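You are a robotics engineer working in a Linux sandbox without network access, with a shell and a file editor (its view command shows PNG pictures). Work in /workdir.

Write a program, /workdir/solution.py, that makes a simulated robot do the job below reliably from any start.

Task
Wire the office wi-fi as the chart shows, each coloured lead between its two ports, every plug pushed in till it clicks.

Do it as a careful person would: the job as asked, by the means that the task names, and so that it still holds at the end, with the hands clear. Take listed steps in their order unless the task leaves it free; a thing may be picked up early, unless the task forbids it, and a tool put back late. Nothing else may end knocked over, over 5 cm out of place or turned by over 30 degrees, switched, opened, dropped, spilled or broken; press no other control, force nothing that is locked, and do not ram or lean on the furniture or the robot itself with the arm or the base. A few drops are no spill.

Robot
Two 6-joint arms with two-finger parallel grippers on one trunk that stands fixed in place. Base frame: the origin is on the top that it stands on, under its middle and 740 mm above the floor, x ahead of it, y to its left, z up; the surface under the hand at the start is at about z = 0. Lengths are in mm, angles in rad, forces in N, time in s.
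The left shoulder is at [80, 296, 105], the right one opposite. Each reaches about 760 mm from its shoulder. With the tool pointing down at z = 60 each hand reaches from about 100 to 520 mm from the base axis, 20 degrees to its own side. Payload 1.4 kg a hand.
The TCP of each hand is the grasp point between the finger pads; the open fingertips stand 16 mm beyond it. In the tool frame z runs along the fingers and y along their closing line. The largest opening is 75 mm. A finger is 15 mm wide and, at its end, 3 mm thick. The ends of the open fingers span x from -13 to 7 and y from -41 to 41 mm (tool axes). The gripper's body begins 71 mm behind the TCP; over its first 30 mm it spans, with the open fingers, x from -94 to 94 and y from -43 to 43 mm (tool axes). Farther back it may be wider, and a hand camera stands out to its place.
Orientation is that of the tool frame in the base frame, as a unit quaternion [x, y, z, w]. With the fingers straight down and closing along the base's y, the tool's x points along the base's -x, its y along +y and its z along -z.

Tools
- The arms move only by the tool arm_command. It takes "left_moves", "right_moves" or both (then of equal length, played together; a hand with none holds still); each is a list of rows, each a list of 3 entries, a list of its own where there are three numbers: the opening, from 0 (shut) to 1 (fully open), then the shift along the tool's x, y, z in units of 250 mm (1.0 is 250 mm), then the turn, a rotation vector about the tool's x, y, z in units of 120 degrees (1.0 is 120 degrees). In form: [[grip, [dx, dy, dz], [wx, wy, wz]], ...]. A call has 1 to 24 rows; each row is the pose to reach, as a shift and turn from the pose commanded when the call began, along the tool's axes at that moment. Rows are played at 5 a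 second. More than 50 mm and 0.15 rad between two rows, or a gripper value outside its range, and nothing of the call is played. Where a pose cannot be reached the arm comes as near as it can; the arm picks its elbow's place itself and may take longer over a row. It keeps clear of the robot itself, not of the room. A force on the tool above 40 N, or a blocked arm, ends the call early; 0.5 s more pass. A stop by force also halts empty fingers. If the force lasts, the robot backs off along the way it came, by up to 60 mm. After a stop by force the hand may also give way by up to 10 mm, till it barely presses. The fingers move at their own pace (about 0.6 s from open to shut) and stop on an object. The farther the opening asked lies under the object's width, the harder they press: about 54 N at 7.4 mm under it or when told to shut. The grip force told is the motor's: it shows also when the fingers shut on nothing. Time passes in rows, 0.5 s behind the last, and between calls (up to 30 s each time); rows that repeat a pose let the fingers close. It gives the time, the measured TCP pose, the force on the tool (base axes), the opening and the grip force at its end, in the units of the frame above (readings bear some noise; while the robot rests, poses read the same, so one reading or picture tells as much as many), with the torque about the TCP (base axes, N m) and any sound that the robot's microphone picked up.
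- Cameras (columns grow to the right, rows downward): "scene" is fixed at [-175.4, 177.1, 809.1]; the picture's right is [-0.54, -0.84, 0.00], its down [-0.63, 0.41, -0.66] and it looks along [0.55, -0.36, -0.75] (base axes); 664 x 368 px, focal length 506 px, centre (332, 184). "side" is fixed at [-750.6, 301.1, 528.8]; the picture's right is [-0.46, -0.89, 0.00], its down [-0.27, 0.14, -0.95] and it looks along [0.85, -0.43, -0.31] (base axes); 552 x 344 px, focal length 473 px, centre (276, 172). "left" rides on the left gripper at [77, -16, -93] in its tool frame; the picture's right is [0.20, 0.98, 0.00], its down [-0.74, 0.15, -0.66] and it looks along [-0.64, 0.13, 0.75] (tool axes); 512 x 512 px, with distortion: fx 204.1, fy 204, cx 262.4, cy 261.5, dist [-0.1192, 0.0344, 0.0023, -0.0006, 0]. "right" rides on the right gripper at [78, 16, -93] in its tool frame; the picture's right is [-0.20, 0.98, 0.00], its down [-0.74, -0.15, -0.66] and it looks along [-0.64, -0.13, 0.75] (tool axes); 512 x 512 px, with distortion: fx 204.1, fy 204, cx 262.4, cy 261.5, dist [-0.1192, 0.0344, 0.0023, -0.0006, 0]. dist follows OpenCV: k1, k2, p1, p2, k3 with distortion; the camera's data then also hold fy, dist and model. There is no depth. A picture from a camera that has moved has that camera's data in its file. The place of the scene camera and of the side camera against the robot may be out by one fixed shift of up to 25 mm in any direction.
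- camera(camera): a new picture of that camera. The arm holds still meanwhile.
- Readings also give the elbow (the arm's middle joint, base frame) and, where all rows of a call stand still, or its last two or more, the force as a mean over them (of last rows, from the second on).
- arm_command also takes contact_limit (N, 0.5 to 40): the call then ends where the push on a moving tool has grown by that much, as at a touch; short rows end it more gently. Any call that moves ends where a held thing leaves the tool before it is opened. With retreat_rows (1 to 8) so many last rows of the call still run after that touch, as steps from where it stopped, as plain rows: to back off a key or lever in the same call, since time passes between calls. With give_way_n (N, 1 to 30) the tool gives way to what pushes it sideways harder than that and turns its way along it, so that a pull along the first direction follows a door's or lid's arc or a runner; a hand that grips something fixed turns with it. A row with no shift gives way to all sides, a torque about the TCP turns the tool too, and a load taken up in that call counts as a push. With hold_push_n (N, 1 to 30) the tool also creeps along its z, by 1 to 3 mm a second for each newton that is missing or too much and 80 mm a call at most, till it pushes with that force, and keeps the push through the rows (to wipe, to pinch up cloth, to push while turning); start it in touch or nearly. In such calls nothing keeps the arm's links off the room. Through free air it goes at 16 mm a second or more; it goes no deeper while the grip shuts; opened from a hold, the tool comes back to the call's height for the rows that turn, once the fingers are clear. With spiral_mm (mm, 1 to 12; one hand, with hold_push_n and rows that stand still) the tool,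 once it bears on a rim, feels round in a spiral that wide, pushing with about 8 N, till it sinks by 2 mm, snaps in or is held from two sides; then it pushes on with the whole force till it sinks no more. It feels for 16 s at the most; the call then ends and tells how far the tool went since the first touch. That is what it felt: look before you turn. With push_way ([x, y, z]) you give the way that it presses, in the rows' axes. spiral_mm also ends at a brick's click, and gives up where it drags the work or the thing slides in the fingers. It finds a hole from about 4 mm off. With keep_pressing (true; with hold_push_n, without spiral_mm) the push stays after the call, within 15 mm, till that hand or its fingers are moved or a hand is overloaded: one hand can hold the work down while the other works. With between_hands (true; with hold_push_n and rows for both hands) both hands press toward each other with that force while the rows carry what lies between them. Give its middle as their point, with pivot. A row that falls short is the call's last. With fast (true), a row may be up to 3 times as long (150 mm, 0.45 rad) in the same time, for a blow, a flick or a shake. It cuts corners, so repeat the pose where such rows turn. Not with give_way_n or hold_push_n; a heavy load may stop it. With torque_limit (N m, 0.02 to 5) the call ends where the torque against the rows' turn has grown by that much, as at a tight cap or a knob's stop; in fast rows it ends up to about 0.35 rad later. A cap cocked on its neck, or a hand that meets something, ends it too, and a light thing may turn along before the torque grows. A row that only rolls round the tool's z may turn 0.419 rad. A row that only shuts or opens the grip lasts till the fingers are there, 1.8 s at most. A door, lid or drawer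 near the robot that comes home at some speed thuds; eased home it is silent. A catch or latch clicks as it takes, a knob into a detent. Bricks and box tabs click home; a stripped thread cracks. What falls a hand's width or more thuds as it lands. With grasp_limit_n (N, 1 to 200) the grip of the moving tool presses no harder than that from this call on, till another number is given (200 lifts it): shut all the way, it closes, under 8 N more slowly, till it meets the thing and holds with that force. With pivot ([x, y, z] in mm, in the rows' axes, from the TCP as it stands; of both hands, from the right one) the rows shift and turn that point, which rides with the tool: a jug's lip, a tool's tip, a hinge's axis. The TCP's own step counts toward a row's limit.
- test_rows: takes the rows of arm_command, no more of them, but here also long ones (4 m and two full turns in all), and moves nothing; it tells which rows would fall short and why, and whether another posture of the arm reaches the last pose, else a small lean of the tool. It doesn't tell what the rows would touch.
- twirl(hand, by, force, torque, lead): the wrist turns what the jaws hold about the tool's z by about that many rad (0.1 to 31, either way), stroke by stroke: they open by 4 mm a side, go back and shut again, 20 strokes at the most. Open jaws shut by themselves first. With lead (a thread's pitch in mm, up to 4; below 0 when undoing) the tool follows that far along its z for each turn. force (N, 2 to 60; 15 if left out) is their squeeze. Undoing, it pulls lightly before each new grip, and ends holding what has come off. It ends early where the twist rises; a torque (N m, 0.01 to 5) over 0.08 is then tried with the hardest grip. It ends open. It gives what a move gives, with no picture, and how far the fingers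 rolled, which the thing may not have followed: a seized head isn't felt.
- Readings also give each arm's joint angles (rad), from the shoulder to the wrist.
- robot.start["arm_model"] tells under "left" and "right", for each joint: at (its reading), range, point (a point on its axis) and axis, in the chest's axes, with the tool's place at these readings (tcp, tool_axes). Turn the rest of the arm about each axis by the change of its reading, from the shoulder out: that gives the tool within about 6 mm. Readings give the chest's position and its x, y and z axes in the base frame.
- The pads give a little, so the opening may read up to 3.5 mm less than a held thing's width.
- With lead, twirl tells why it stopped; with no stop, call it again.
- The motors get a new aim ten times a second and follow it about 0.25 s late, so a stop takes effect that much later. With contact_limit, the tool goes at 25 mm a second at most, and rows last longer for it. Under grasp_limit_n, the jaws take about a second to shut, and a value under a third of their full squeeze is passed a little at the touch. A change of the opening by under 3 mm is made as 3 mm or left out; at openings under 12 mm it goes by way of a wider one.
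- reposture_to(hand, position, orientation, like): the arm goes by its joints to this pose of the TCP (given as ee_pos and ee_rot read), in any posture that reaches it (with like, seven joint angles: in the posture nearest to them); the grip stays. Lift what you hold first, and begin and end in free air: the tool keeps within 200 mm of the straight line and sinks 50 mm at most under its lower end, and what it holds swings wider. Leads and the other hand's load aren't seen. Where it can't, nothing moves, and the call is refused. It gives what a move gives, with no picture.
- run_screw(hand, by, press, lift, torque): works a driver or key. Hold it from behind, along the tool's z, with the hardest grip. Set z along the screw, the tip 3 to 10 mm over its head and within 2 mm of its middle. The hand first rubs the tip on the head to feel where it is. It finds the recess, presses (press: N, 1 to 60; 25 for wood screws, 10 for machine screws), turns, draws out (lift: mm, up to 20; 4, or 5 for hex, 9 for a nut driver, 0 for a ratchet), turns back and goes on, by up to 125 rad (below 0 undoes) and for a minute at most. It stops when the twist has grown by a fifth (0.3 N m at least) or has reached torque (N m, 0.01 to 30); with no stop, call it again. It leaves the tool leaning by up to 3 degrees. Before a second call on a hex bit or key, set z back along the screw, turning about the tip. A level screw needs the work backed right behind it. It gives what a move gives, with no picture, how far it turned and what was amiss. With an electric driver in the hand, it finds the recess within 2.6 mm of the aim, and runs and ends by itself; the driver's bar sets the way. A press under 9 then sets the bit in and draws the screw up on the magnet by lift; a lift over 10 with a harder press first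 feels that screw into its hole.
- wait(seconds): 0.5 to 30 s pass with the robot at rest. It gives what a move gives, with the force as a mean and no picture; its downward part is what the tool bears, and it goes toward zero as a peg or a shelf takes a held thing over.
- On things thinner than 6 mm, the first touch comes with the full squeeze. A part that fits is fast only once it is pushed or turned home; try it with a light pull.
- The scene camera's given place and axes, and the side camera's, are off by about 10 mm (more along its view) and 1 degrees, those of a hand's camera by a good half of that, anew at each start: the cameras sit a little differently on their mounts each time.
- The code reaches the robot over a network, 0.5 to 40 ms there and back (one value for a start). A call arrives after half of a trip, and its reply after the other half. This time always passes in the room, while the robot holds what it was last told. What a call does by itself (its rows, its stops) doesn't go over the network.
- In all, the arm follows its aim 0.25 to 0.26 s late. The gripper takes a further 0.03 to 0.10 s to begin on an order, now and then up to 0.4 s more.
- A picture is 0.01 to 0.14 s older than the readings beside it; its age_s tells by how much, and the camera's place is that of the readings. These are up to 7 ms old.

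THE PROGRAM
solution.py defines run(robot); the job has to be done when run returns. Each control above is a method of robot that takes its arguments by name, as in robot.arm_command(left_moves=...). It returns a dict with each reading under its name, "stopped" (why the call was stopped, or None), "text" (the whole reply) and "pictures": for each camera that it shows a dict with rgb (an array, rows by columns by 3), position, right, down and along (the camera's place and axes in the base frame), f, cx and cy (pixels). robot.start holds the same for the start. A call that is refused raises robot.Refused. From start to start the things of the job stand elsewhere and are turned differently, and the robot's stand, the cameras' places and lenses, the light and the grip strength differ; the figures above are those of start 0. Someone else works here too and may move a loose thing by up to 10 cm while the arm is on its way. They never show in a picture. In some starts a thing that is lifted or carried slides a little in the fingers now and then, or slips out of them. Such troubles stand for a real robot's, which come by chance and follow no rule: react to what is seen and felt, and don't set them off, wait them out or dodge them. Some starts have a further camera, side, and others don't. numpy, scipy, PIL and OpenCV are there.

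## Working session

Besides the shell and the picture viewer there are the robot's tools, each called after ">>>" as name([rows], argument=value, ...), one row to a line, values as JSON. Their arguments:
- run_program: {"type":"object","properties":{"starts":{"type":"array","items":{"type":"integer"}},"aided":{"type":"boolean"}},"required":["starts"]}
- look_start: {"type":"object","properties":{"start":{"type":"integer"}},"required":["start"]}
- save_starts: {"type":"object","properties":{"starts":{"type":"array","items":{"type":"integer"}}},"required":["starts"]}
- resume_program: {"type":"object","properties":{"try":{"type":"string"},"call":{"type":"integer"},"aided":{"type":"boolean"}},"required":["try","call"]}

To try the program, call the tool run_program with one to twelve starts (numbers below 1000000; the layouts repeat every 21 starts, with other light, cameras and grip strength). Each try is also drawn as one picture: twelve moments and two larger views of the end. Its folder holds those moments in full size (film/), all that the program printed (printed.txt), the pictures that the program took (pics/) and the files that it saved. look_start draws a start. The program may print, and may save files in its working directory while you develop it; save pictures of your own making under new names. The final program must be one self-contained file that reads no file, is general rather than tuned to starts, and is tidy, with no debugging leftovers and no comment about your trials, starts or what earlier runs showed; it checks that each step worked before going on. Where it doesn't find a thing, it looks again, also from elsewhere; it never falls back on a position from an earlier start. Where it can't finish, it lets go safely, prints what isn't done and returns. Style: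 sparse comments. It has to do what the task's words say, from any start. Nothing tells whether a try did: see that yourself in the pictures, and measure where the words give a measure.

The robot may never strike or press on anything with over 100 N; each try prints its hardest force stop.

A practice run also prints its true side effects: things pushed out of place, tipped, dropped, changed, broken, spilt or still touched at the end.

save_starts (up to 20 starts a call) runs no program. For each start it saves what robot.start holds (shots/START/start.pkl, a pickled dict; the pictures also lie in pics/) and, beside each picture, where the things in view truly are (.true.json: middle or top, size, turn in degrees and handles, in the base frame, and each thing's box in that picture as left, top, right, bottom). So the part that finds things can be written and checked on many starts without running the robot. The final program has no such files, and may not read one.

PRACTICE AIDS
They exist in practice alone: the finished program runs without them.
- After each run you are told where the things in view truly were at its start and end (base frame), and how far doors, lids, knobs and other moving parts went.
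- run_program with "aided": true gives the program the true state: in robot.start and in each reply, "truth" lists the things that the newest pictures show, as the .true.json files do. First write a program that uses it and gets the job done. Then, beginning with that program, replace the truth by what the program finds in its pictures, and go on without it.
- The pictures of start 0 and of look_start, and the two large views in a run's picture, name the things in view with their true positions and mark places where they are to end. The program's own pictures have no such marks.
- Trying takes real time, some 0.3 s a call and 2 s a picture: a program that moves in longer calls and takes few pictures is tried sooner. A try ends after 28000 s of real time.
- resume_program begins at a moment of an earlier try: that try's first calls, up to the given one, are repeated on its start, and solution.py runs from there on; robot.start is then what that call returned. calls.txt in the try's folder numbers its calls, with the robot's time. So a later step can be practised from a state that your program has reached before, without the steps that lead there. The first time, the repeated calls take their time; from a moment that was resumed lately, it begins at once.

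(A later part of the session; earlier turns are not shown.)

```bash
cd /workdir; cat src/a_*.py src/b_*.py src/c_*.py
```

```text
"""Wires the office wi-fi with the right arm and its hand camera.

Lengths are in mm. The desk frame has its origin under the middle of the router's front:
x runs along the row of boxes, y into their fronts, z up.
"""
from itertools import islice
from operator import itemgetter

import cv2
import numpy as np
from scipy.ndimage import map_coordinates
from scipy.spatial.transform import Rotation

inv = np.linalg.inv
norm = np.linalg.norm
first = itemgetter(0)


# ---------------------------------------------------------------- geometry

def rotm(v):
    return cv2.Rodrigues(np.asarray(v, float))[0]


def rotv(R):
    return Rotation.from_matrix(R).as_rotvec()


def frame(R=None, p=(0, 0, 0)):
    T = np.eye(4)
    if R is not None:
        T[:3, :3] = R
    T[:3, 3] = p
    return T


def shift(*p):
    return frame(None, p)


def se3(v):
    return frame(rotm(v[3:6]), v[:3])


def log6(T):
    return np.r_[T[:3, 3], rotv(T[:3, :3])]


def apply(T, P):
    return np.asarray(P, float) @ T[:3, :3].T + T[:3, 3]


def heading(p, yaw, pitch=0.0, roll=0.0):
    """A frame at p whose x points along yaw and pitch degrees below the level."""
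    return frame(Rotation.from_euler('ZYX', [yaw, pitch, roll], degrees=True).as_matrix(), p)


def tool_pose(p, yaw, lean):
    """Fingers down, leaning by so many degrees so that they point toward yaw."""
    return heading(p, yaw, 180.0 - lean)


def yaw_of(T):
    return np.degrees(np.arctan2(T[1, 0], T[0, 0]))


def wrap(a):
    return (a + 180.0) % 360.0 - 180.0


def between(A, B, u):
    return A @ se3(log6(inv(A) @ B) * u)


def cuboid(x0, x1, half_y, half_z):
    return np.array([[x, y, z] for x in (x0, x1) for y in (-half_y, half_y) for z in (-half_z, half_z)], float)


class Chain:
    """The arm's nominal kinematics in the base frame."""

    def __init__(self, start):
        model = start['arm_model']['right']
        chest = frame(np.array(start['chest axes']).T, start['chest position'])
        self.used = [i for i, a in enumerate(model['axis']) if norm(a) > 0.5]
        self.zero = np.array(model['at'])[self.used]
        self.range = np.array(model['range'])[self.used]
        self.points = apply(chest, np.array(model['point'])[self.used])
        axes = np.array(model['axis'])[self.used] @ chest[:3, :3].T
        self.axes = axes / norm(axes, axis=1)[:, None]
        self.tool = chest @ frame(Rotation.from_matrix(np.array(model['tool_axes']).T).as_matrix(), model['tcp'])

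    def links(self, q):
        A, points, axes = np.eye(4), np.empty((6, 3)), np.empty((6, 3))
        for i in range(6):
            points[i], axes[i] = A[:3, :3] @ self.points[i] + A[:3, 3], A[:3, :3] @ self.axes[i]
            R = rotm(self.axes[i] * (q[i] - self.zero[i]))
            A = A @ frame(R, self.points[i] - R @ self.points[i])
        return A @ self.tool, points, axes

    def fk(self, q):
        return self.links(q)[0]

    def ik(self, T, q):
        q = np.array(q, float)
        for _ in range(40):
            M, points, axes = self.links(q)
            e = np.r_[T[:3, 3] - M[:3, 3], 200 * rotv(T[:3, :3] @ M[:3, :3].T)]
            if norm(e) < 0.05:
                return q
            J = np.vstack([np.cross(axes, M[:3, 3] - points).T, 200 * axes.T])
            step = np.linalg.solve(J.T @ J + 25 * np.eye(6), J.T @ e)
            q += step * min(1.0, 0.5 / np.abs(step).max())
        return None

    def seed(self, T):
        """Joint angles near those of the elbow-up posture that reaches T."""
        def azimuth(p):
            return np.arctan2(*(p - self.points[0])[1::-1])

        q = self.zero.copy()
        q[0] += (azimuth(T[:3, 3]) - azimuth(self.tool[:3, 3])) * self.axes[0, 2]
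        turn = self.fk(q)[:3, :3].T @ T[:3, :3]
        spin = np.arctan2(turn[1, 0] - turn[0, 1], turn[0, 0] + turn[1, 1])
        q[5] += spin * np.sign(self.axes[5] @ self.tool[:3, 2])
        return q

    def margin(self, q):
        return np.minimum(q - self.range[:, 0], self.range[:, 1] - q).min()


# ---------------------------------------------------------------- camera and fingers

# Corners of a finger in the tool frame; y counts outward from its pad.
FINGER = np.array([[7.8, 24.6, -62.1], [6.0, 24.3, -51.0], [5.8, 7.5, -10.6], [5.6, 2.7, 16.5],
                   [5.5, 0, 16.5], [-6.9, 0, 16.7], [-37.4, 0, -23.3], [-80, 0, -62], [8, 0, -64]])
FINGER_EDGES = [(0, 1, 4), (1, 2, 14), (2, 3, 6), (3, 4, 1), (4, 5, 2), (5, 6, 16)]


def finger(side, width):
    return np.c_[FINGER[:, 0], side * (width / 2 + FINGER[:, 1]), FINGER[:, 2]]


class Lens:
    def __init__(self, picture):
        self.f = np.array([picture['f'], picture.get('fy', picture['f'])])
        self.c = np.array([picture['cx'], picture['cy']]) - 0.5
        self.dist = np.array(picture.get('dist', [0] * 5), float)
        self.h, self.w = picture['rgb'].shape[:2]
        K = np.array([[self.f[0], 0, self.c[0]], [0, self.f[1], self.c[1]], [0, 0, 1]])
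        grid = np.stack(np.meshgrid(np.arange(self.w), np.arange(self.h)), -1).astype(float)
        flat = cv2.undistortPointsIter(grid.reshape(-1, 1, 2), K, self.dist, None, None, (3, 30, 1e-6))
        self.rays = np.dstack([flat.reshape(self.h, self.w, 2), np.ones((self.h, self.w))])

    def project(self, P, C):
        c = (np.asarray(P, float) - C[:3, 3]) @ C[:3, :3]
        depth = np.maximum(c[..., 2], 0.2 * norm(c, axis=-1) + 1e-6)
        x, y = c[..., 0] / depth, c[..., 1] / depth
        k1, k2, p1, p2, k3 = self.dist
        r2 = x * x + y * y
        g = 1 + r2 * (k1 + r2 * (k2 + r2 * k3))
        return np.stack([x * g + 2 * p1 * x * y + p2 * (r2 + 2 * x * x),
                         y * g + p1 * (r2 + 2 * y * y) + 2 * p2 * x * y], -1) * self.f + self.c

    def inside(self, uv, border=0):
        return ((uv >= border) & (uv <= np.array([self.w, self.h]) - 1 - border)).all(-1)

    def outline(self, P, C):
        """The picture of a convex body, as a polygon."""
        c = (P - C[:3, 3]) @ C[:3, :3]
        order = cv2.convexHull((c[:, :2] / np.maximum(c[:, 2:], 1)).astype(np.float32), returnPoints=False)[:, 0]
        A, B = P[order], P[np.roll(order, -1)]
        u = np.linspace(0, 1, 5, endpoint=False)[None, :, None]
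        return self.project((A[:, None] * (1 - u) + B[:, None] * u).reshape(-1, 3), C)

    def fill(self, bodies, C):
        mask = np.zeros((self.h, self.w), np.uint8)
        for P in bodies:
            cv2.fillPoly(mask, [np.round(np.clip(self.outline(P, C), -2000, 2000) * 16).astype(np.int32)], 1, shift=4)
        return mask


def sample(image, uv):
    uv = uv.astype(np.float32)
    if not uv.size:
        return np.zeros(uv.shape[:-1])
    if uv.ndim == 2:
        return cv2.remap(image, uv[None, :, 0], uv[None, :, 1], cv2.INTER_LINEAR)[0]
    return cv2.remap(image, uv[..., 0], uv[..., 1], cv2.INTER_LINEAR)


def grow(mask, r):
    return cv2.dilate(mask.astype(np.uint8), cv2.getStructuringElement(cv2.MORPH_ELLIPSE, (2 * r + 1,) * 2))


def hand_mask(lens, mount, width):
    bodies = [finger(-1, width), finger(1, width), cuboid(-90, 10, 50 + width / 6, 12) - [0, 0, 75],
              cuboid(-80, -5, 36, 45) - [0, 0, 125]]
    return lens.fill(bodies, mount)


def find_edges(image, at, normals, reach):
    """Offsets along the normals of the steepest rise of the image, and the size of that rise."""
    steps = np.arange(-reach - 1, reach + 1.01, 0.25)
    X = at[:, None] + steps[None, :, None] * normals[:, None]
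    profile = map_coordinates(image, [X[..., 1], X[..., 0]], order=1, mode='nearest')
    rise = profile[:, 8:] - profile[:, :-8]
    k, i = np.clip(rise.argmax(1), 1, rise.shape[1] - 2), np.arange(len(at))
    a, b, c = rise[i, k - 1], rise[i, k], rise[i, k + 1]
    return steps[k + 4] + 0.25 * np.clip((a - c) / (2 * (a - 2 * b + c) - 1e-9), -1, 1), b


def jacobian(f, n, steps=(0.01, 0.01, 0.01, 1e-4, 1e-4, 1e-4)):
    f0 = f(np.zeros(n))
    return f0, np.stack([(f(np.eye(n)[i] * steps[i]) - f0) / steps[i] for i in range(n)], -1)


MOUNT_SPREAD = np.array([4.0, 4.0, 7.0, 0.008, 0.008, 0.008])


def fit_mount(lens, nominal, greys, width):
    """The camera's true place in the tool frame, from the fingers' outline; also its information matrix."""
    image = cv2.GaussianBlur(np.percentile(greys, 75, axis=0), (0, 0), 0.7)
    points, along = [], []
    for side in (-1, 1):
        Q = finger(side, width)
        for a, b, n in FINGER_EDGES[side < 0:]:
            points += [Q[a] + (Q[b] - Q[a]) * (k + 1) / (n + 1) for k in range(n)]
            along += [(Q[b] - Q[a]) * -side * 0.01] * n
    points, along = np.array(points), np.array(along)

    def outline(v):
        at = lens.project(points, nominal @ se3(v))
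        d = lens.project(points + along, nominal @ se3(v)) - at
        return at, np.c_[d[:, 1], -d[:, 0]] / norm(d, axis=1)[:, None]

    def contrast(v):
        at, normals = outline(v)
        return np.minimum(sample(soft, at + 2 * normals) - sample(soft, at - 2 * normals), 0.4).sum()

    soft = cv2.GaussianBlur(np.log(image + 15).astype(np.float32), (0, 0), 1.5)
    v = max((np.array([x, y, z, 0, 0, 0.0]) for x in range(-12, 13, 2) for y in range(-12, 13, 2)
             for z in range(-18, 19, 6)), key=contrast)
    for reach in (6, 4, 3, 2, 2, 2):
        at, normals = outline(v)
        offset, rise = find_edges(image, at, normals, reach)
        target = at + offset[:, None] * normals
        for _ in range(3):
            r, J = jacobian(lambda d: ((outline(v + d)[0] - target) * normals).sum(1), 6)
            w = (rise > 8) / ((0.15 * reach) ** 2 + r * r)
            H = J.T @ (J * w[:, None])
            v -= np.linalg.solve(H + np.diag(MOUNT_SPREAD ** -2), J.T @ (w * r) + v / MOUNT_SPREAD ** 2)
    return v, H / 2 + np.diag(MOUNT_SPREAD ** -2)


# ---------------------------------------------------------------- the row of boxes

PORT_Z = 38.0
# name: (x, label, height of its letters, light letters, round)
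PORTS = {
    'power unit 12 V OUT': (-320, '12 V OUT', 7.1, True, True),
    'fibre modem LAN': (-200, 'LAN', 11.7, False, False),
    'router 12 V IN': (-81, '12 V IN', 8.95, True, True),
    'router WAN': (-27, 'WAN', 11.7, True, False),
    'router LAN 1': (27, 'LAN 1', 10.4, True, False),
    'router LAN 2': (81, 'LAN 2', 10.3, True, False),
    'access point LAN': (200, 'LAN', 11.7, False, False),
    'print server LAN': (330, 'LAN', 11.7, False, False),
}
CHART = {
    'yellow': ('fibre modem LAN', 'router WAN'),
    'red': ('power unit 12 V OUT', 'router 12 V IN'),
    'blue': ('access point LAN', 'router LAN 1'),
    'green': ('print server LAN', 'router LAN 2'),
}
# middle, half width, depth
BOXES = [(-320, 35, 85), (-200, 55, 85), (0, 115, 105), (200, 55, 85), (330, 45, 75)]
BOX_HEIGHT = 72.0


def arc(x, y, rx, ry, a0, a1):
    return [(x + rx * np.cos(a), y + ry * np.sin(a)) for a in np.radians(np.linspace(a0, a1, 14))]


# Bold capitals 688 high: advance, and strokes as (thickness, path).
GLYPHS = {
    ' ': (278, []),
    'L': (611, [(144, [(139, -99), (139, 787)]), (111, [(139, 55), (530, 55)])]),
    'A': (722, [(138, [(60, -99), (361, 740), (662, -99)]), (108, [(200, 230), (520, 230)])]),
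    'N': (722, [(128, [(131, -99), (131, 787)]), (128, [(591, -99), (591, 787)]), (140, [(150, 688), (570, 0)])]),
    'W': (944, [(140, [(50, 787), (265, 0), (473, 688), (680, 0), (895, 787)])]),
    'V': (667, [(140, [(45, 787), (334, 0), (622, 787)])]),
    'I': (278, [(144, [(139, -99), (139, 787)])]),
    'O': (778, [(132, arc(389, 344, 280, 290, 0, 360))]),
    'U': (722, [(136, [(132, 787)] + arc(359, 260, 227, 205, 180, 360) + [(586, 787)])]),
    'T': (611, [(144, [(305, -99), (305, 640)]), (111, [(60, 633), (550, 633)])]),
    'E': (667, [(144, [(139, -99), (139, 787)])] + [(111, [(139, y), (560, y)]) for y in (55, 347, 633)]),
    'R': (722, [(144, [(139, -99), (139, 787)]), (150, [(400, 290), (670, -99)]),
                (120, [(139, 630)] + arc(400, 473, 185, 157, 90, -90) + [(139, 316)])]),
    '1': (556, [(138, [(302, 50), (302, 787)]), (102, [(110, 51), (480, 51)]), (100, [(110, 575), (260, 660)])]),
    '2': (556, [(120, arc(275, 490, 165, 145, 170, -35) + [(105, 100), (100, 55), (460, 55)])]),
}
DECAL_RES = 0.25


class Decal:
    """A printed mark on a box: a picture of it in the x-y plane of its frame."""

    def __init__(self, name, pose, image):
        self.name, self.pose, self.image = name, pose, image.astype(np.float32)
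        self.half = np.array(image.shape[::-1]) * DECAL_RES / 2
        self.corners = apply(pose, np.c_[np.array([[-1, -1], [1, -1], [1, 1], [-1, 1]]) * self.half, np.zeros(4)])


def lettering(text, height):
    canvas, x = np.zeros((86, 130 * len(text)), np.uint8), 0
    for letter in text:
        advance, strokes = GLYPHS[letter]
        for thickness, path in strokes:
            cv2.polylines(canvas, [np.int32(np.array(path) * 2 + [2 * x, 0])], False, 255, round(thickness / 8), shift=4)
        x += advance
    used = np.nonzero(canvas.any(0))[0]
    k = height / 86 / DECAL_RES
    ink = cv2.resize(canvas[:, used[0]:used[-1] + 1], None, fx=k, fy=k, interpolation=cv2.INTER_AREA)
    return np.pad(ink / 255.0, 12)


def socket_mark(is_round, rimmed):
    y, x = np.abs(np.mgrid[-37:38, -45:46] * DECAL_RES)
    outside = np.hypot(x, y) - 3.1 if is_round else np.maximum(x - 6.6, y - 4.6)
    if rimmed:
        return np.clip((0.6 - np.abs(outside - 0.5)) / DECAL_RES, 0, 1)
    return np.clip(outside / DECAL_RES + 0.5, 0, 1) - 1


def make_decals():
    decals = [Decal('router', shift(0.3, 21.8, BOX_HEIGHT), lettering('ROUTER', 16))]
    for name, (x, text, height, light, is_round) in PORTS.items():
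        label = heading((x - 0.1 - 0.65 * (text == 'WAN'), 0, PORT_Z + 19.0), 0, 0, 90)
        decals.append(Decal('label', label, lettering(text, height) * (1 if light else -1)))
        decals.append(Decal(name, heading((x, -0.35, PORT_Z), 0, 0, 90), socket_mark(is_round, name.startswith('router'))))
    return decals


def match_decal(lens, grey, clear, C, decal, reach):
    """Where a decal shows near its expected place: a point on it, that point's pixel and the match's quality."""
    eye = inv(decal.pose) @ C
    corners = lens.project(decal.corners, C)
    if eye[2, 3] < 15 or not lens.inside(corners.mean(0), 4):
        return None
    edges = np.array([corners[1] - corners[0], corners[3] - corners[0]]).T / (2 * decal.half)
    if np.linalg.svd(edges)[1][1] < 0.33:
        return None
    x0, y0 = np.maximum(np.floor(corners.min(0)).astype(int), 0)
    x1, y1 = np.minimum(np.ceil(corners.max(0)).astype(int) + 1, [lens.w, lens.h])
    rays = cv2.resize(lens.rays[y0:y1, x0:x1], None, fx=3, fy=3, interpolation=cv2.INTER_LINEAR) @ eye[:3, :3].T
    spot = eye[:2, 3] + rays[..., :2] * (eye[2, 3] / np.maximum(-rays[..., 2:], 1e-3))
    uv = (spot + decal.half) / DECAL_RES - 0.5
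    model = cv2.resize(cv2.GaussianBlur(sample(decal.image, uv), (0, 0), 2.0), (x1 - x0, y1 - y0), interpolation=cv2.INTER_AREA)
    spot = spot[1::3, 1::3]
    window = (np.abs(spot) < decal.half).all(-1).astype(np.float32)
    energy = np.abs(model) * window * clear[y0:y1, x0:x1]
    if energy.sum() < 0.4 * np.abs(decal.image).sum() * DECAL_RES ** 2 * abs(np.linalg.det(edges)):
        return None
    region = np.s_[y0:y1 + 2 * reach, x0:x1 + 2 * reach]
    image, valid = np.pad(grey, reach)[region], np.pad(clear, reach)[region].astype(np.float32)
    image = (image - image.mean()) * valid

    def corr(a, b):
        return cv2.matchTemplate(a, b, cv2.TM_CCORR).astype(float)

    n = np.maximum(corr(valid, window), 1)
    si, sm = corr(image, window), corr(valid, model * window)
    spread = np.maximum(corr(image * image, window) - si * si / n, n) * np.maximum(corr(valid, model * model * window) - sm * sm / n, 1e-3)
    score = (corr(image, model * window) - si * sm / n) / np.sqrt(spread) * (n > 0.35 * window.sum())
    j, i = np.unravel_index(score.argmax(), score.shape)
    if score[j, i] < 0.6 or not (0 < i < 2 * reach and 0 < j < 2 * reach):
        return None
    s = score[j - 1:j + 2, i - 1:i + 2]
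    cross = (s[2, 2] + s[0, 0] - s[0, 2] - s[2, 0]) / 4
    curve = np.array([[s[1, 0] + s[1, 2] - 2 * s[1, 1], cross], [cross, s[0, 1] + s[2, 1] - 2 * s[1, 1]]])
    fine = -np.linalg.solve(curve - 1e-4 * np.eye(2), [(s[1, 2] - s[1, 0]) / 2, (s[2, 1] - s[0, 1]) / 2])
    point = apply(decal.pose, np.r_[(spot * energy[..., None]).sum((0, 1)) / energy.sum(), 0])
    return point, lens.project(point, C) + [i - reach, j - reach] + np.clip(fine, -1, 1), score[j, i]


def find_router(lens, grey, C, decals):
    """Searches a picture for the router's front: the score and the desk frame in the frame of C."""
    res, model = 1.25, np.zeros((144, 880), np.float32)
    for d in decals:
        if abs(d.pose[0, 3]) < 100 and d.name != 'router':
            h, w = d.image.shape
            x, y = round((d.pose[0, 3] + 110) / DECAL_RES - w / 2), round((d.pose[2, 3] - PORT_Z + 7) / DECAL_RES - h / 2)
            part = model[max(y, 0):y + h, x:x + w]
            part += d.image[max(-y, 0):][:len(part)] * (1 if d.name == 'label' else 0.5)
    model = cv2.GaussianBlur(cv2.resize(model, None, fx=DECAL_RES / res, fy=DECAL_RES / res, interpolation=cv2.INTER_AREA), (0, 0), 1.3)
    image = np.log(grey + 20)
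    x, z = np.meshgrid(np.arange(-330, 330, res), np.arange(-15, 110, res))
    grain = np.random.default_rng(0).normal(0, 0.03, x.shape).astype(np.float32)
    facing = np.degrees(np.arctan2(C[1, 2], C[0, 2]))

    def attempt(distance, yaw, roll):
        plane = heading((*C[:2, 3], 0), facing - 90 + yaw) @ shift(0, distance, 0) @ heading((0, 0, 0), 0, roll)
        flat = sample(image, lens.project(apply(plane, np.dstack([x, 0 * x, z])), C))
        _, score, _, (i, j) = cv2.minMaxLoc(cv2.matchTemplate(cv2.GaussianBlur(flat, (0, 0), 0.9) + grain, model, cv2.TM_CCOEFF_NORMED))
        return score, plane @ shift(x[0, i] - res / 2 + 110, 0, z[j, 0] - res / 2 - PORT_Z + 7), (distance, yaw, roll)

    tries = [attempt(d, yaw, roll) for d in np.geomspace(110, 380, 22) for yaw in range(-18, 25, 7) for roll in (-2, 2)]
    best = max(tries, key=lambda t: t[0])
    for step in (1.0, 1.0, 0.5, 0.5):
        for axis in np.diag([best[2][0] * 0.025, 3.0, 1.5]) * step:
            best = max([best] + [attempt(*(best[2] + axis * sign)) for sign in (-1, 1)], key=lambda t: t[0])
    return best[:2]
```

```bash
cd /workdir; cat src/d_*.py src/e_*.py
```

```text
# ---------------------------------------------------------------- where the hand truly is

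PLAY = np.array([2.9, 0.7, 0.5, 0.6, 1.8, 1.2]) * 1e-3
OFFSET, SLACK, SAG, LENGTH, MOUNT = np.s_[6:12], np.s_[12:18], np.s_[18:24], np.s_[24:39], np.s_[39:45]
PICTURE_SPREAD = np.array([0.2, 0.2, 0.2, 0.001, 0.001, 0.001])
PIXEL_NOISE = 0.15


class View:
    """A picture of the hand camera, with the arm's state when it was taken."""

    def __init__(self, lens, picture, q, slack, width):
        self.lens, self.rgb = lens, np.asarray(picture['rgb']).astype(np.float32)
        self.grey = self.rgb.mean(2)
        axes = np.array([picture['right'], picture['down'], picture['along']], float).T
        self.read = frame(Rotation.from_matrix(axes).as_matrix(), picture['position'])
        self.q, self.slack, self.width = q, slack.copy(), width
        self.points, self.pixels = np.zeros((0, 3)), np.zeros((0, 2))
        self.C = self.tool = self.hand = self.hidden = None
        self.maps = {}

    def values(self, image, points, covered=None):
        """The image at these points of the desk frame; nan where they can't be seen."""
        uv = self.lens.project(points, self.C)
        blind = self.hidden if covered is None else self.hidden | covered
        return np.where(self.lens.inside(uv, 2) & (sample(blind, uv) == 0), sample(image, uv), np.nan)

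    def forget(self):
        self.rgb = self.grey = self.hand = self.hidden = self.maps = None


class Calibration:
    """The errors of the arm's readings (base, joint offsets, play, sag, links, camera), fitted to the boxes' labels."""

    def __init__(self, chain, lens, nominal):
        self.chain, self.lens, self.nominal = chain, lens, nominal
        self.decals, self.views, self.base = make_decals(), [], np.eye(4)
        self.mean, spread = np.zeros(45), np.ones(45)
        spread[:6] = 60, 60, 15, 0.03, 0.03, 0.2
        spread[OFFSET] = 1e-4, 0.02, 0.02, 0.025, 0.025, 0.03
        self.mean[SLACK], spread[SLACK] = PLAY, PLAY * 0.25
        self.mean[SAG], spread[SAG] = (0, 7e-4, 9e-4, 0.007, 0.025, 0), (1e-5, 4e-4, 8e-4, 0.003, 0.006, 1e-5)
        spread[LENGTH] = 0.8
        self.information = np.diag(spread ** -2.0)
        self.theta = self.mean.copy()

    def set_mount(self, v, information):
        self.mean[MOUNT] = self.theta[MOUNT] = v
        self.information[MOUNT, MOUNT] = information

    @property
    def mount(self):
        return self.nominal @ se3(self.theta[MOUNT])

    def effects(self, q, slack):
        """Maps from the parameters to the joints' errors and to the shift that the links' errors cause."""
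        T, p, axes = self.chain.links(q)
        masses = [(1.2, (p[1] + p[2]) / 2, 2), (0.9, (p[2] + p[3]) / 2, 3), (0.4, p[3], 3), (0.4, p[4], 5),
                  (0.7, apply(T, (-44, 0, -100)), 6)]
        levers = np.array([sum(m * (c - p[i]) for m, c, link in masses if link > i) for i in range(6)])
        torque = (np.cross(levers, (0, 0, -9.81e-3)) * axes).sum(1)
        joints, links = np.zeros((6, 45)), np.zeros((3, 45))
        joints[:, OFFSET], joints[:, SLACK], joints[:, SAG] = np.eye(6), -np.diag(slack), np.diag(torque)
        across = np.cross(axes[:5], [axes[1], p[2] - p[1], p[3] - p[2], axes[4], axes[5]])
        across /= norm(across, axis=1)[:, None]
        links[:, LENGTH] = np.vstack([axes[:5], across, np.cross(axes[:5], across)]).T
        return inv(T), joints, links

    def correction(self, q, slack):
        """What turns a read pose into the true one in the desk frame."""
        undo, joints, links = self.effects(q, slack)
        return se3(self.theta) @ self.base @ shift(*links @ self.theta) @ self.chain.fk(q + joints @ self.theta) @ undo

    def predict(self, view):
        return self.correction(view.q, view.slack) @ view.read @ se3(self.theta[MOUNT])

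    def sensitivity(self, view, C):
        _, joints, links = self.effects(view.q, view.slack)
        _, p, axes = self.chain.links(view.q + joints @ self.theta)
        B, R = se3(self.theta) @ self.base, C[:3, :3]
        p, axes = apply(B, p), axes @ B[:3, :3].T
        A = np.hstack([np.cross(axes, C[:3, 3] - p) @ R, axes @ R]).T @ joints
        A[:3] += R.T @ B[:3, :3] @ links
        A[:3, :3] = A[3:, 3:6] = R.T
        A[:3, 3:6] = (np.cross(np.eye(3), C[:3, 3]) @ R).T
        A[:, MOUNT] = np.eye(6)
        return A

    def observe(self, view, C, reach):
        clear = 1 - grow(view.hidden, 2)
        found = [m for m in (match_decal(self.lens, view.grey, clear, C, d, reach) for d in self.decals) if m]
        view.points = np.array([m[0] for m in found]).reshape(-1, 3)
        view.pixels = np.array([m[1] for m in found]).reshape(-1, 2)

    def settle(self, view, spread=PICTURE_SPREAD, tolerance=2.0):
        """Fits one picture's own pose; returns the pull of its marks on the predicted pose."""
        C, e = self.predict(view), np.zeros(6)
        pull, H = np.zeros(6), np.zeros((6, 6))
        if len(view.points):
            r, J = jacobian(lambda v: (self.lens.project(view.points, C @ se3(v)) - view.pixels).ravel(), 6)
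            for scale in tolerance * np.array([16, 6, 2, 1, 1]):
                miss = ((r + J @ e).reshape(-1, 2) ** 2).sum(1) / (scale * PIXEL_NOISE) ** 2
                w = np.repeat(1 / (1 + miss), 2) / PIXEL_NOISE ** 2
                H, g = J.T @ (J * w[:, None]), J.T @ (w * r)
                e = -np.linalg.solve(H + np.diag(spread ** -2.0), g)
            view.misfit = norm((r + J @ e).reshape(-1, 2), axis=1)
            share = inv(np.eye(6) + H * spread ** 2)
            pull, H = share @ g, share @ H
        view.C = C @ se3(e)
        view.tool = view.C @ inv(self.mount)
        return C, pull, H

    def fit(self, rounds=2, tolerance=2.0):
        for _ in range(rounds):
            H, g = self.information.copy(), self.information @ (self.theta - self.mean)
            for view in self.views:
                C, pull, h = self.settle(view, tolerance=tolerance)
                A = self.sensitivity(view, C)
                H, g = H + A.T @ h @ A, g + A.T @ pull
            self.theta -= np.linalg.solve(H, g)
        for view in self.views:
            self.settle(view, tolerance=tolerance)

    def acquire(self, views):
        """Finds the row in the pictures and fits everything to it; false if the row isn't in them."""
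        self.views = list(views)
        v, information = fit_mount(self.lens, self.nominal, [view.grey for view in views], np.median([view.width for view in views]))
        self.set_mount(v, information)
        for view in views:
            view.hand = view.hidden = hand_mask(self.lens, self.mount, view.width)
        starts = sorted(((find_router(self.lens, view.grey, view.read @ se3(v), self.decals), view) for view in views[1:-1]),
                        key=lambda s: -s[0][0])
        for (score, desk), best in starts:
            if score < 0.6:
                break
            self.base = inv(heading((*desk[:2, 3], 0), yaw_of(desk)))
            self.theta, self.views = self.mean.copy(), [best]
            self.observe(best, inv(desk) @ best.read @ se3(v), 8)
            self.fit(4, 30)
            for view in sorted(views, key=lambda other: norm(other.read[:3, 3] - best.read[:3, 3])):
                self.observe(view, self.predict(view), 16)
                self.views += [view] * (view is not best)
                self.fit(2, 30)
                self.fit(2, 6)
            for reach in (6, 3):
                for view in views:
                    self.observe(view, view.C, reach)
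                self.fit(3)
            if sum((view.misfit < 0.5).sum() for view in views if len(view.points)) >= 5 * len(views):
                return True
        return False

    def add(self, view, bodies):
        """Takes in a new picture; the bodies are known things that hide parts of it."""
        view.hand = hand_mask(self.lens, self.mount, view.width)
        view.hidden = view.hand | grow(self.lens.fill(bodies, self.predict(view)), 1)
        self.observe(view, self.predict(view), 6)
        self.settle(view, PICTURE_SPREAD * 4)
        self.observe(view, view.C, 3)
        self.views = self.views[:5] + self.views[5:][-30:] + [view]
        self.fit(1)
# ---------------------------------------------------------------- plugs

HALF_BODY = 13.0
BOOT_END = -25.0


def ring(x, r):
    a = np.arange(12) * np.pi / 6
    return np.c_[np.full(12, x), r * np.cos(a), r * np.sin(a)]


class Shape:
    """A plug in its own frame: the origin is the body's middle, x points to the tip, z is up when it is plugged in."""

    def __init__(self, barrel):
        self.barrel = barrel
        self.half_width, self.tip, bevel = (6.0, 23.0, 1.3) if barrel else (7.0, 26.0, 0.8)
        half = np.array([HALF_BODY, self.half_width, 6.0])
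        self.body = np.vstack([cuboid(-1, 1, 1, 1) * (half - bevel * (1 - axis)) for axis in np.eye(3)])
        self.boot = np.vstack([ring(-HALF_BODY, 4.6), ring(BOOT_END, 2.7 if barrel else 3.0)])
        self.cord = np.vstack([ring(BOOT_END, 3.6), ring(BOOT_END - 14, 8.0)])
        self.nose = np.vstack([ring(HALF_BODY, 2.75), ring(self.tip, 2.75)]) if barrel else cuboid(HALF_BODY, self.tip, 5.85, 4)


SHAPES = {colour: Shape(colour == 'red') for colour in CHART}
TINT_RANGE = {'red': (0.0, 0.29), 'yellow': (0.08, 0.24), 'green': (-0.03, 0.14), 'blue': (-0.03, 0.2)}


def excess(rgb, colour):
    r, g, b = np.moveaxis(rgb, -1, 0)
    if colour == 'red':
        return r - g - np.abs(g - b)
    if colour == 'yellow':
        return np.minimum(r, g) - b
    return g - np.maximum(r, b) if colour == 'green' else b - np.maximum(r, g)


def tint(view, colour):
    """How much of each pixel has a lead's colour, from 0 to 1."""
    if colour not in view.maps:
        rgb = cv2.GaussianBlur(view.rgb, (0, 0), 0.6)
        none, full = TINT_RANGE[colour]
        view.maps[colour] = np.clip((excess(rgb, colour) / (rgb.sum(2) + 20) - none) / (full - none), 0, 1)
    return view.maps[colour]


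def foreign(view):
    """How unlike the desk's top each pixel is in hue, from 0 to 1."""
    if 'foreign' not in view.maps:
        rgb = cv2.GaussianBlur(view.rgb, (0, 0), 0.8)
        x, y = np.meshgrid(np.arange(-300, 380, 6), np.arange(-280, -10, 6))
        top = np.array([np.nanmedian(view.values(rgb[..., k], np.dstack([x, y, 0 * x]))) for k in range(3)])
        top = np.nan_to_num(top, nan=1.0)
        total = rgb.sum(2, keepdims=True)
        distance = norm(rgb - total * top / top.sum(), axis=2) / (total[..., 0] + 30)
        view.maps['foreign'] = np.clip((distance - 0.035) / 0.035, 0, 1).astype(np.float32)
    return view.maps['foreign']


def clutter(views, points, bodies=()):
    """How surely something lies at these points of the desk, other than the given bodies; nan where unseen."""
    seen = [view.values(foreign(view), points, grow(view.lens.fill(bodies, view.C), 3)) for view in views]
    return np.fmin.reduce(seen)


class Patch:
    """The part of a picture round a plug, to be compared with drawings of that plug."""

    def __init__(self, view, colour, pose, border=10):
        self.view, self.colour, self.shape = view, colour, SHAPES[colour]
        lens = view.lens
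        uv = lens.project(apply(pose, np.vstack([self.shape.body, self.shape.boot])), view.C)
        self.corner = np.maximum(uv.min(0).astype(int) - border, 0)
        x1, y1 = np.minimum(uv.max(0).astype(int) + border + 2, [lens.w, lens.h])
        self.usable = lens.inside(uv).mean() > 0.7 and min(x1 - self.corner[0], y1 - self.corner[1]) > 6
        if not self.usable:
            return
        region = np.s_[self.corner[1]:y1, self.corner[0]:x1]
        self.seen, self.clear = tint(view, colour)[region], 1.0 - grow(view.hidden[region], 1)
        for other in CHART:
            if other != colour:
                self.clear = self.clear * np.where(grow(tint(view, other)[region] > 0.6, 1), 0.15, 1)
        drawn = self.draw(pose)
        self.usable = (drawn * self.clear).sum() > 0.3 * drawn.sum() > 6

    def paint(self, pose, parts):
        canvas = np.zeros(np.array(self.seen.shape) * 4, np.uint8)
        for points, value in parts:
            polygon = (self.view.lens.outline(apply(pose, points), self.view.C) - self.corner + 0.5) * 4 - 0.5
            cv2.fillPoly(canvas, [np.round(np.clip(polygon, -3000, 3000) * 16).astype(np.int32)], value, shift=4)
        return cv2.resize(canvas, self.seen.shape[::-1], interpolation=cv2.INTER_AREA).astype(np.float32) / 255

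    def draw(self, pose, blur=1.0):
        parts = [(self.shape.body, 255), (self.shape.boot, 255)]
        if (inv(pose) @ self.view.C)[0, 3] > HALF_BODY:
            parts.append((self.shape.nose, 0))
        return cv2.GaussianBlur(self.paint(pose, parts), (0, 0), blur)

    def weights(self, pose, drawn, band):
        return grow(drawn > 0.5, band) * self.clear * ((self.paint(pose, [(self.shape.cord, 255)]) < 0.5) | (drawn > 0.9))

    def mismatch(self, pose):
        """The share of the plug's area that is wrong, in it or close round it."""
        drawn = self.draw(pose)
        w = self.weights(pose, drawn, max(2, round(np.sqrt(drawn.sum()) / 8)))
        error = np.maximum(np.abs(self.seen - drawn) - 0.2, 0) / 0.8
        return (w * error * np.where(self.seen > drawn, 0.7, 1)).sum() / max((w * drawn).sum(), 1)

    def doubt(self, pose):
        """The mismatch, and more where no cord leaves the boot or no bare nose stands before the body."""
        view, own = self.view, tint(self.view, self.colour)
        body = view.lens.fill([apply(pose, self.shape.body)], view.C)
        back, across = np.meshgrid(np.arange(2, 18, 2.0), np.linspace(-1, 1, 11))
        tail = apply(pose, np.dstack([BOOT_END - back, across * (1.5 + 0.45 * back), -0.15 * back]))
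        cord = np.minimum(1.5 * np.fmax.reduce(view.values(own, tail, body)), 1)
        tip = apply(pose, [(self.shape.tip - x, y, 1.5) for x in (2, 4, 6) for y in (-1.5, 0, 1.5)])
        nose = view.values(foreign(view), tip, body) * (1 - view.values(own, tip, body))
        return self.mismatch(pose) + 0.1 * (1 - np.nan_to_num(cord, nan=0.5).mean()) + 0.06 * (1 - np.nan_to_num(nose, nan=0.5).mean())


def fit_plug(patches, pose, expected, spread, blurs=(2.5, 2.5, 1.6, 1.6, 1.0, 1.0, 1.0)):
    """Refines a plug's pose; `expected` gives the pose that is likely (within `spread`) for a pose."""
    steps = (0.4, 0.4, 0.4, 0.04, 0.03, 0.03)
    for blur in blurs:
        H = np.diag(spread ** -2.0)
        g = H @ log6(inv(expected(pose)) @ pose)
        for patch in patches:
            extra = np.sqrt(blur * blur - 0.99)
            seen = cv2.GaussianBlur(patch.seen * patch.clear, (0, 0), extra) / (cv2.GaussianBlur(patch.clear, (0, 0), extra) + 1e-3)
            drawn = patch.draw(pose, blur)
            J = np.stack([(patch.draw(pose @ se3(d), blur) - patch.draw(pose @ se3(-d), blur)).ravel() / (2 * d.sum())
                          for d in np.diag(steps)], -1)
            r = (drawn - seen).ravel()
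            w = patch.weights(pose, drawn, round(2 * blur)).ravel() / (0.2 ** 2 + r * r)
            H, g = H + J.T @ (J * w[:, None]) / 2, g + J.T @ (w * r) / 2
        step = -np.linalg.solve(H, g)
        pose = pose @ se3(step * min(1.3, 4 / max(norm(step[:3]), 15 * norm(step[3:]), 1e-6)))
    return pose


LYING_SPREAD = np.array([30, 30, 1.2, 0.03, 0.06, 1.0])
LYING_Z = 6.1


def lying(pose):
    """The nearest pose flat on the desk."""
    return heading((*pose[:2, 3], LYING_Z), yaw_of(pose))


def find_plugs(view, colour):
    """The loose plugs of a colour that a picture shows on the desk: (doubt, pose), best first."""
    reach = min(2.6 * view.C[2, 3] + 60, 330)
    x, y = np.meshgrid(view.C[0, 3] + np.arange(-reach, reach, 1.25), np.arange(min(view.C[1, 3] - reach, -50), 0, 1.25))
    flat = sample(np.clip(2 * tint(view, colour) - 0.5, 0, 1) * (1 - view.hidden), view.lens.project(np.dstack([x, y, 7 + 0 * x]), view.C))
    disc = cv2.getStructuringElement(cv2.MORPH_ELLIPSE, (11, 11)).astype(np.float32)
    solid = cv2.filter2D(flat, -1, disc / disc.sum())
    solid = (solid > 0.72) * (solid + 0.5 * cv2.GaussianBlur(flat, (0, 0), 7)) * (np.hypot(x - view.C[0, 3], y - view.C[1, 3]) < reach)
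    found = []
    for _ in range(5):
        k = np.unravel_index(solid.argmax(), solid.shape)
        if solid[k] <= 0:
            break
        solid[np.hypot(x - x[k], y - y[k]) < 9] = 0
        starts = [heading((x[k], y[k], LYING_Z), yaw) @ shift(along, 0, 0) for yaw in range(0, 360, 20) for along in (-4, 4)]
        wide = Patch(view, colour, starts[0], round(32 * view.lens.f[0] / norm(starts[0][:3, 3] - view.C[:3, 3])))
        if not wide.usable:
            continue
        starts.sort(key=wide.mismatch)
        fits = []
        for pose in (starts[0], next(s for s in starts if abs(wrap(yaw_of(s) - yaw_of(starts[0]))) > 130)):
            patch = Patch(view, colour, pose, 14)
            if patch.usable:
                pose = fit_plug([patch], pose, lying, LYING_SPREAD * [1, 1, 0.3, 0.3, 0.3, 1], (3.5, 2.5, 2.5, 1.6, 1.6))
                pose = fit_plug([patch], pose, lying, LYING_SPREAD, (1.0, 1.0, 1.0))
                fits.append((patch.doubt(pose), pose))
        doubt, pose = min(fits, key=first, default=(1, None))
        if doubt < 0.24 and all(norm(pose[:2, 3] - other[:2, 3]) > 10 for _, other in found):
            found.append((doubt, pose))
            local = apply(inv(pose), np.dstack([x, y, 6 + 0 * x]))
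            solid[(np.abs(local[..., 0] + 4) < 24) & (np.abs(local[..., 1]) < 9)] = 0
    return sorted(found, key=first)[:2]


def rim(points, eye, spacing=1.6):
    """Points along the outline of a convex body as seen from the eye, and the outline's direction there."""
    ahead = points.mean(0) - eye
    right = np.cross(ahead, np.eye(3)[np.abs(ahead).argmin()])
    c = (points - eye) @ np.array([right, np.cross(ahead, right), ahead]).T
    corners = points[cv2.convexHull((c[:, :2] / c[:, 2:]).astype(np.float32), returnPoints=False)[:, 0]]
    at, along = [np.zeros((0, 3))], [np.zeros((0, 3))]
    for a, b in zip(corners, np.roll(corners, -1, 0)):
        n = int(norm(b - a) / spacing)
        if n > 2:
            at.append(a + (b - a) * np.linspace(0, 1, n + 1)[1:-1, None])
            along.append(np.tile((b - a) / norm(b - a), (n - 1, 1)))
    return np.vstack(at), np.vstack(along)


def plug_edges(view, colour, pose, reach):
    """Points on a plug's outline, the pixels where its colour ends near them, the inward normals and weights."""
    lens, C, shape, eye = view.lens, view.C, SHAPES[colour], (inv(pose) @ view.C)[:3, 3]
    covered = grow(view.hidden | np.any([tint(view, other) > 0.6 for other in CHART if other != colour], 0), 1)
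    parts = []
    for part, others in ((shape.body, [shape.boot, shape.cord] + [shape.nose] * int(eye[0] > HALF_BODY)), (shape.boot, [shape.body])):
        points, along = rim(part, eye)
        at = lens.project(apply(pose, points), C)
        d = lens.project(apply(pose, points + 0.1 * along), C) - at
        normals = np.c_[-d[:, 1], d[:, 0]] / norm(d, axis=1)[:, None]
        normals *= np.sign(((lens.project(apply(pose, part.mean(0)), C) - at) * normals).sum(1))[:, None]
        blind = covered | lens.fill([apply(pose, p) for p in others], C)
        free = lens.inside(at, 6) & (sample(blind, at - 2 * normals) == 0) & (sample(blind, at) == 0)
        parts.append((points[free], at[free], normals[free]))
    points, at, normals = map(np.vstack, zip(*parts))
    image = cv2.GaussianBlur(excess(view.rgb, colour), (0, 0), 0.7)
    offset, rise = find_edges(image, at, normals, reach)
    at = at + offset[:, None] * normals
    alone = sample(image, at - 2.5 * normals) < 0.4 * sample(image, at + 2.5 * normals)
    return points, at, normals, np.clip(rise / 12, 0, 1) ** 2 * alone * (np.abs(offset) < reach - 0.3)


def trace_plug(views, colour, pose):
    """Fits a lying plug to its edges. Each picture may be shifted a little, and all edges blurred in or out."""
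    n = 7 + 2 * len(views)
    prior, extra = np.r_[30, 30, 2.0, 0.04, 0.2, 1.0, 0.3, [0.7] * (n - 7)] ** -2.0, np.zeros(n - 6)
    for reach in (3, 2, 2):
        edges = [plug_edges(view, colour, pose, reach) for view in views]
        for _ in range(3):
            H, g = np.diag(prior), prior * np.r_[log6(inv(lying(pose)) @ pose), extra]
            for k, (view, (points, at, normals, weight)) in enumerate(zip(views, edges)):
                J = np.zeros((len(points), n))
                r, J[:, :6] = jacobian(lambda v: ((view.lens.project(apply(pose @ se3(v), points), view.C) - at) * normals).sum(1), 6)
                J[:, 6], J[:, 7 + 2 * k:9 + 2 * k] = 1, normals
                r = r + J[:, 6:] @ extra
                w = weight / (0.35 ** 2 + r * r) / 2
                H, g = H + J.T @ (J * w[:, None]), g + J.T @ (w * r)
            step = -np.linalg.solve(H, g)
            pose, extra = pose @ se3(step[:6]), extra + step[6:]
    return pose


def refit(views, colour, pose):
    """A lying plug's pose from several pictures, and its doubt in the last of them."""
    patches = [Patch(view, colour, pose, 12) for view in views]
    if not patches[-1].usable:
        return pose, 1.0
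    patches = [patch for patch in patches if patch.usable]
    pose = fit_plug(patches, pose, lying, LYING_SPREAD)
    doubt = patches[-1].doubt(pose)
    return pose if doubt > 0.5 else trace_plug([patch.view for patch in patches], colour, pose), doubt
```

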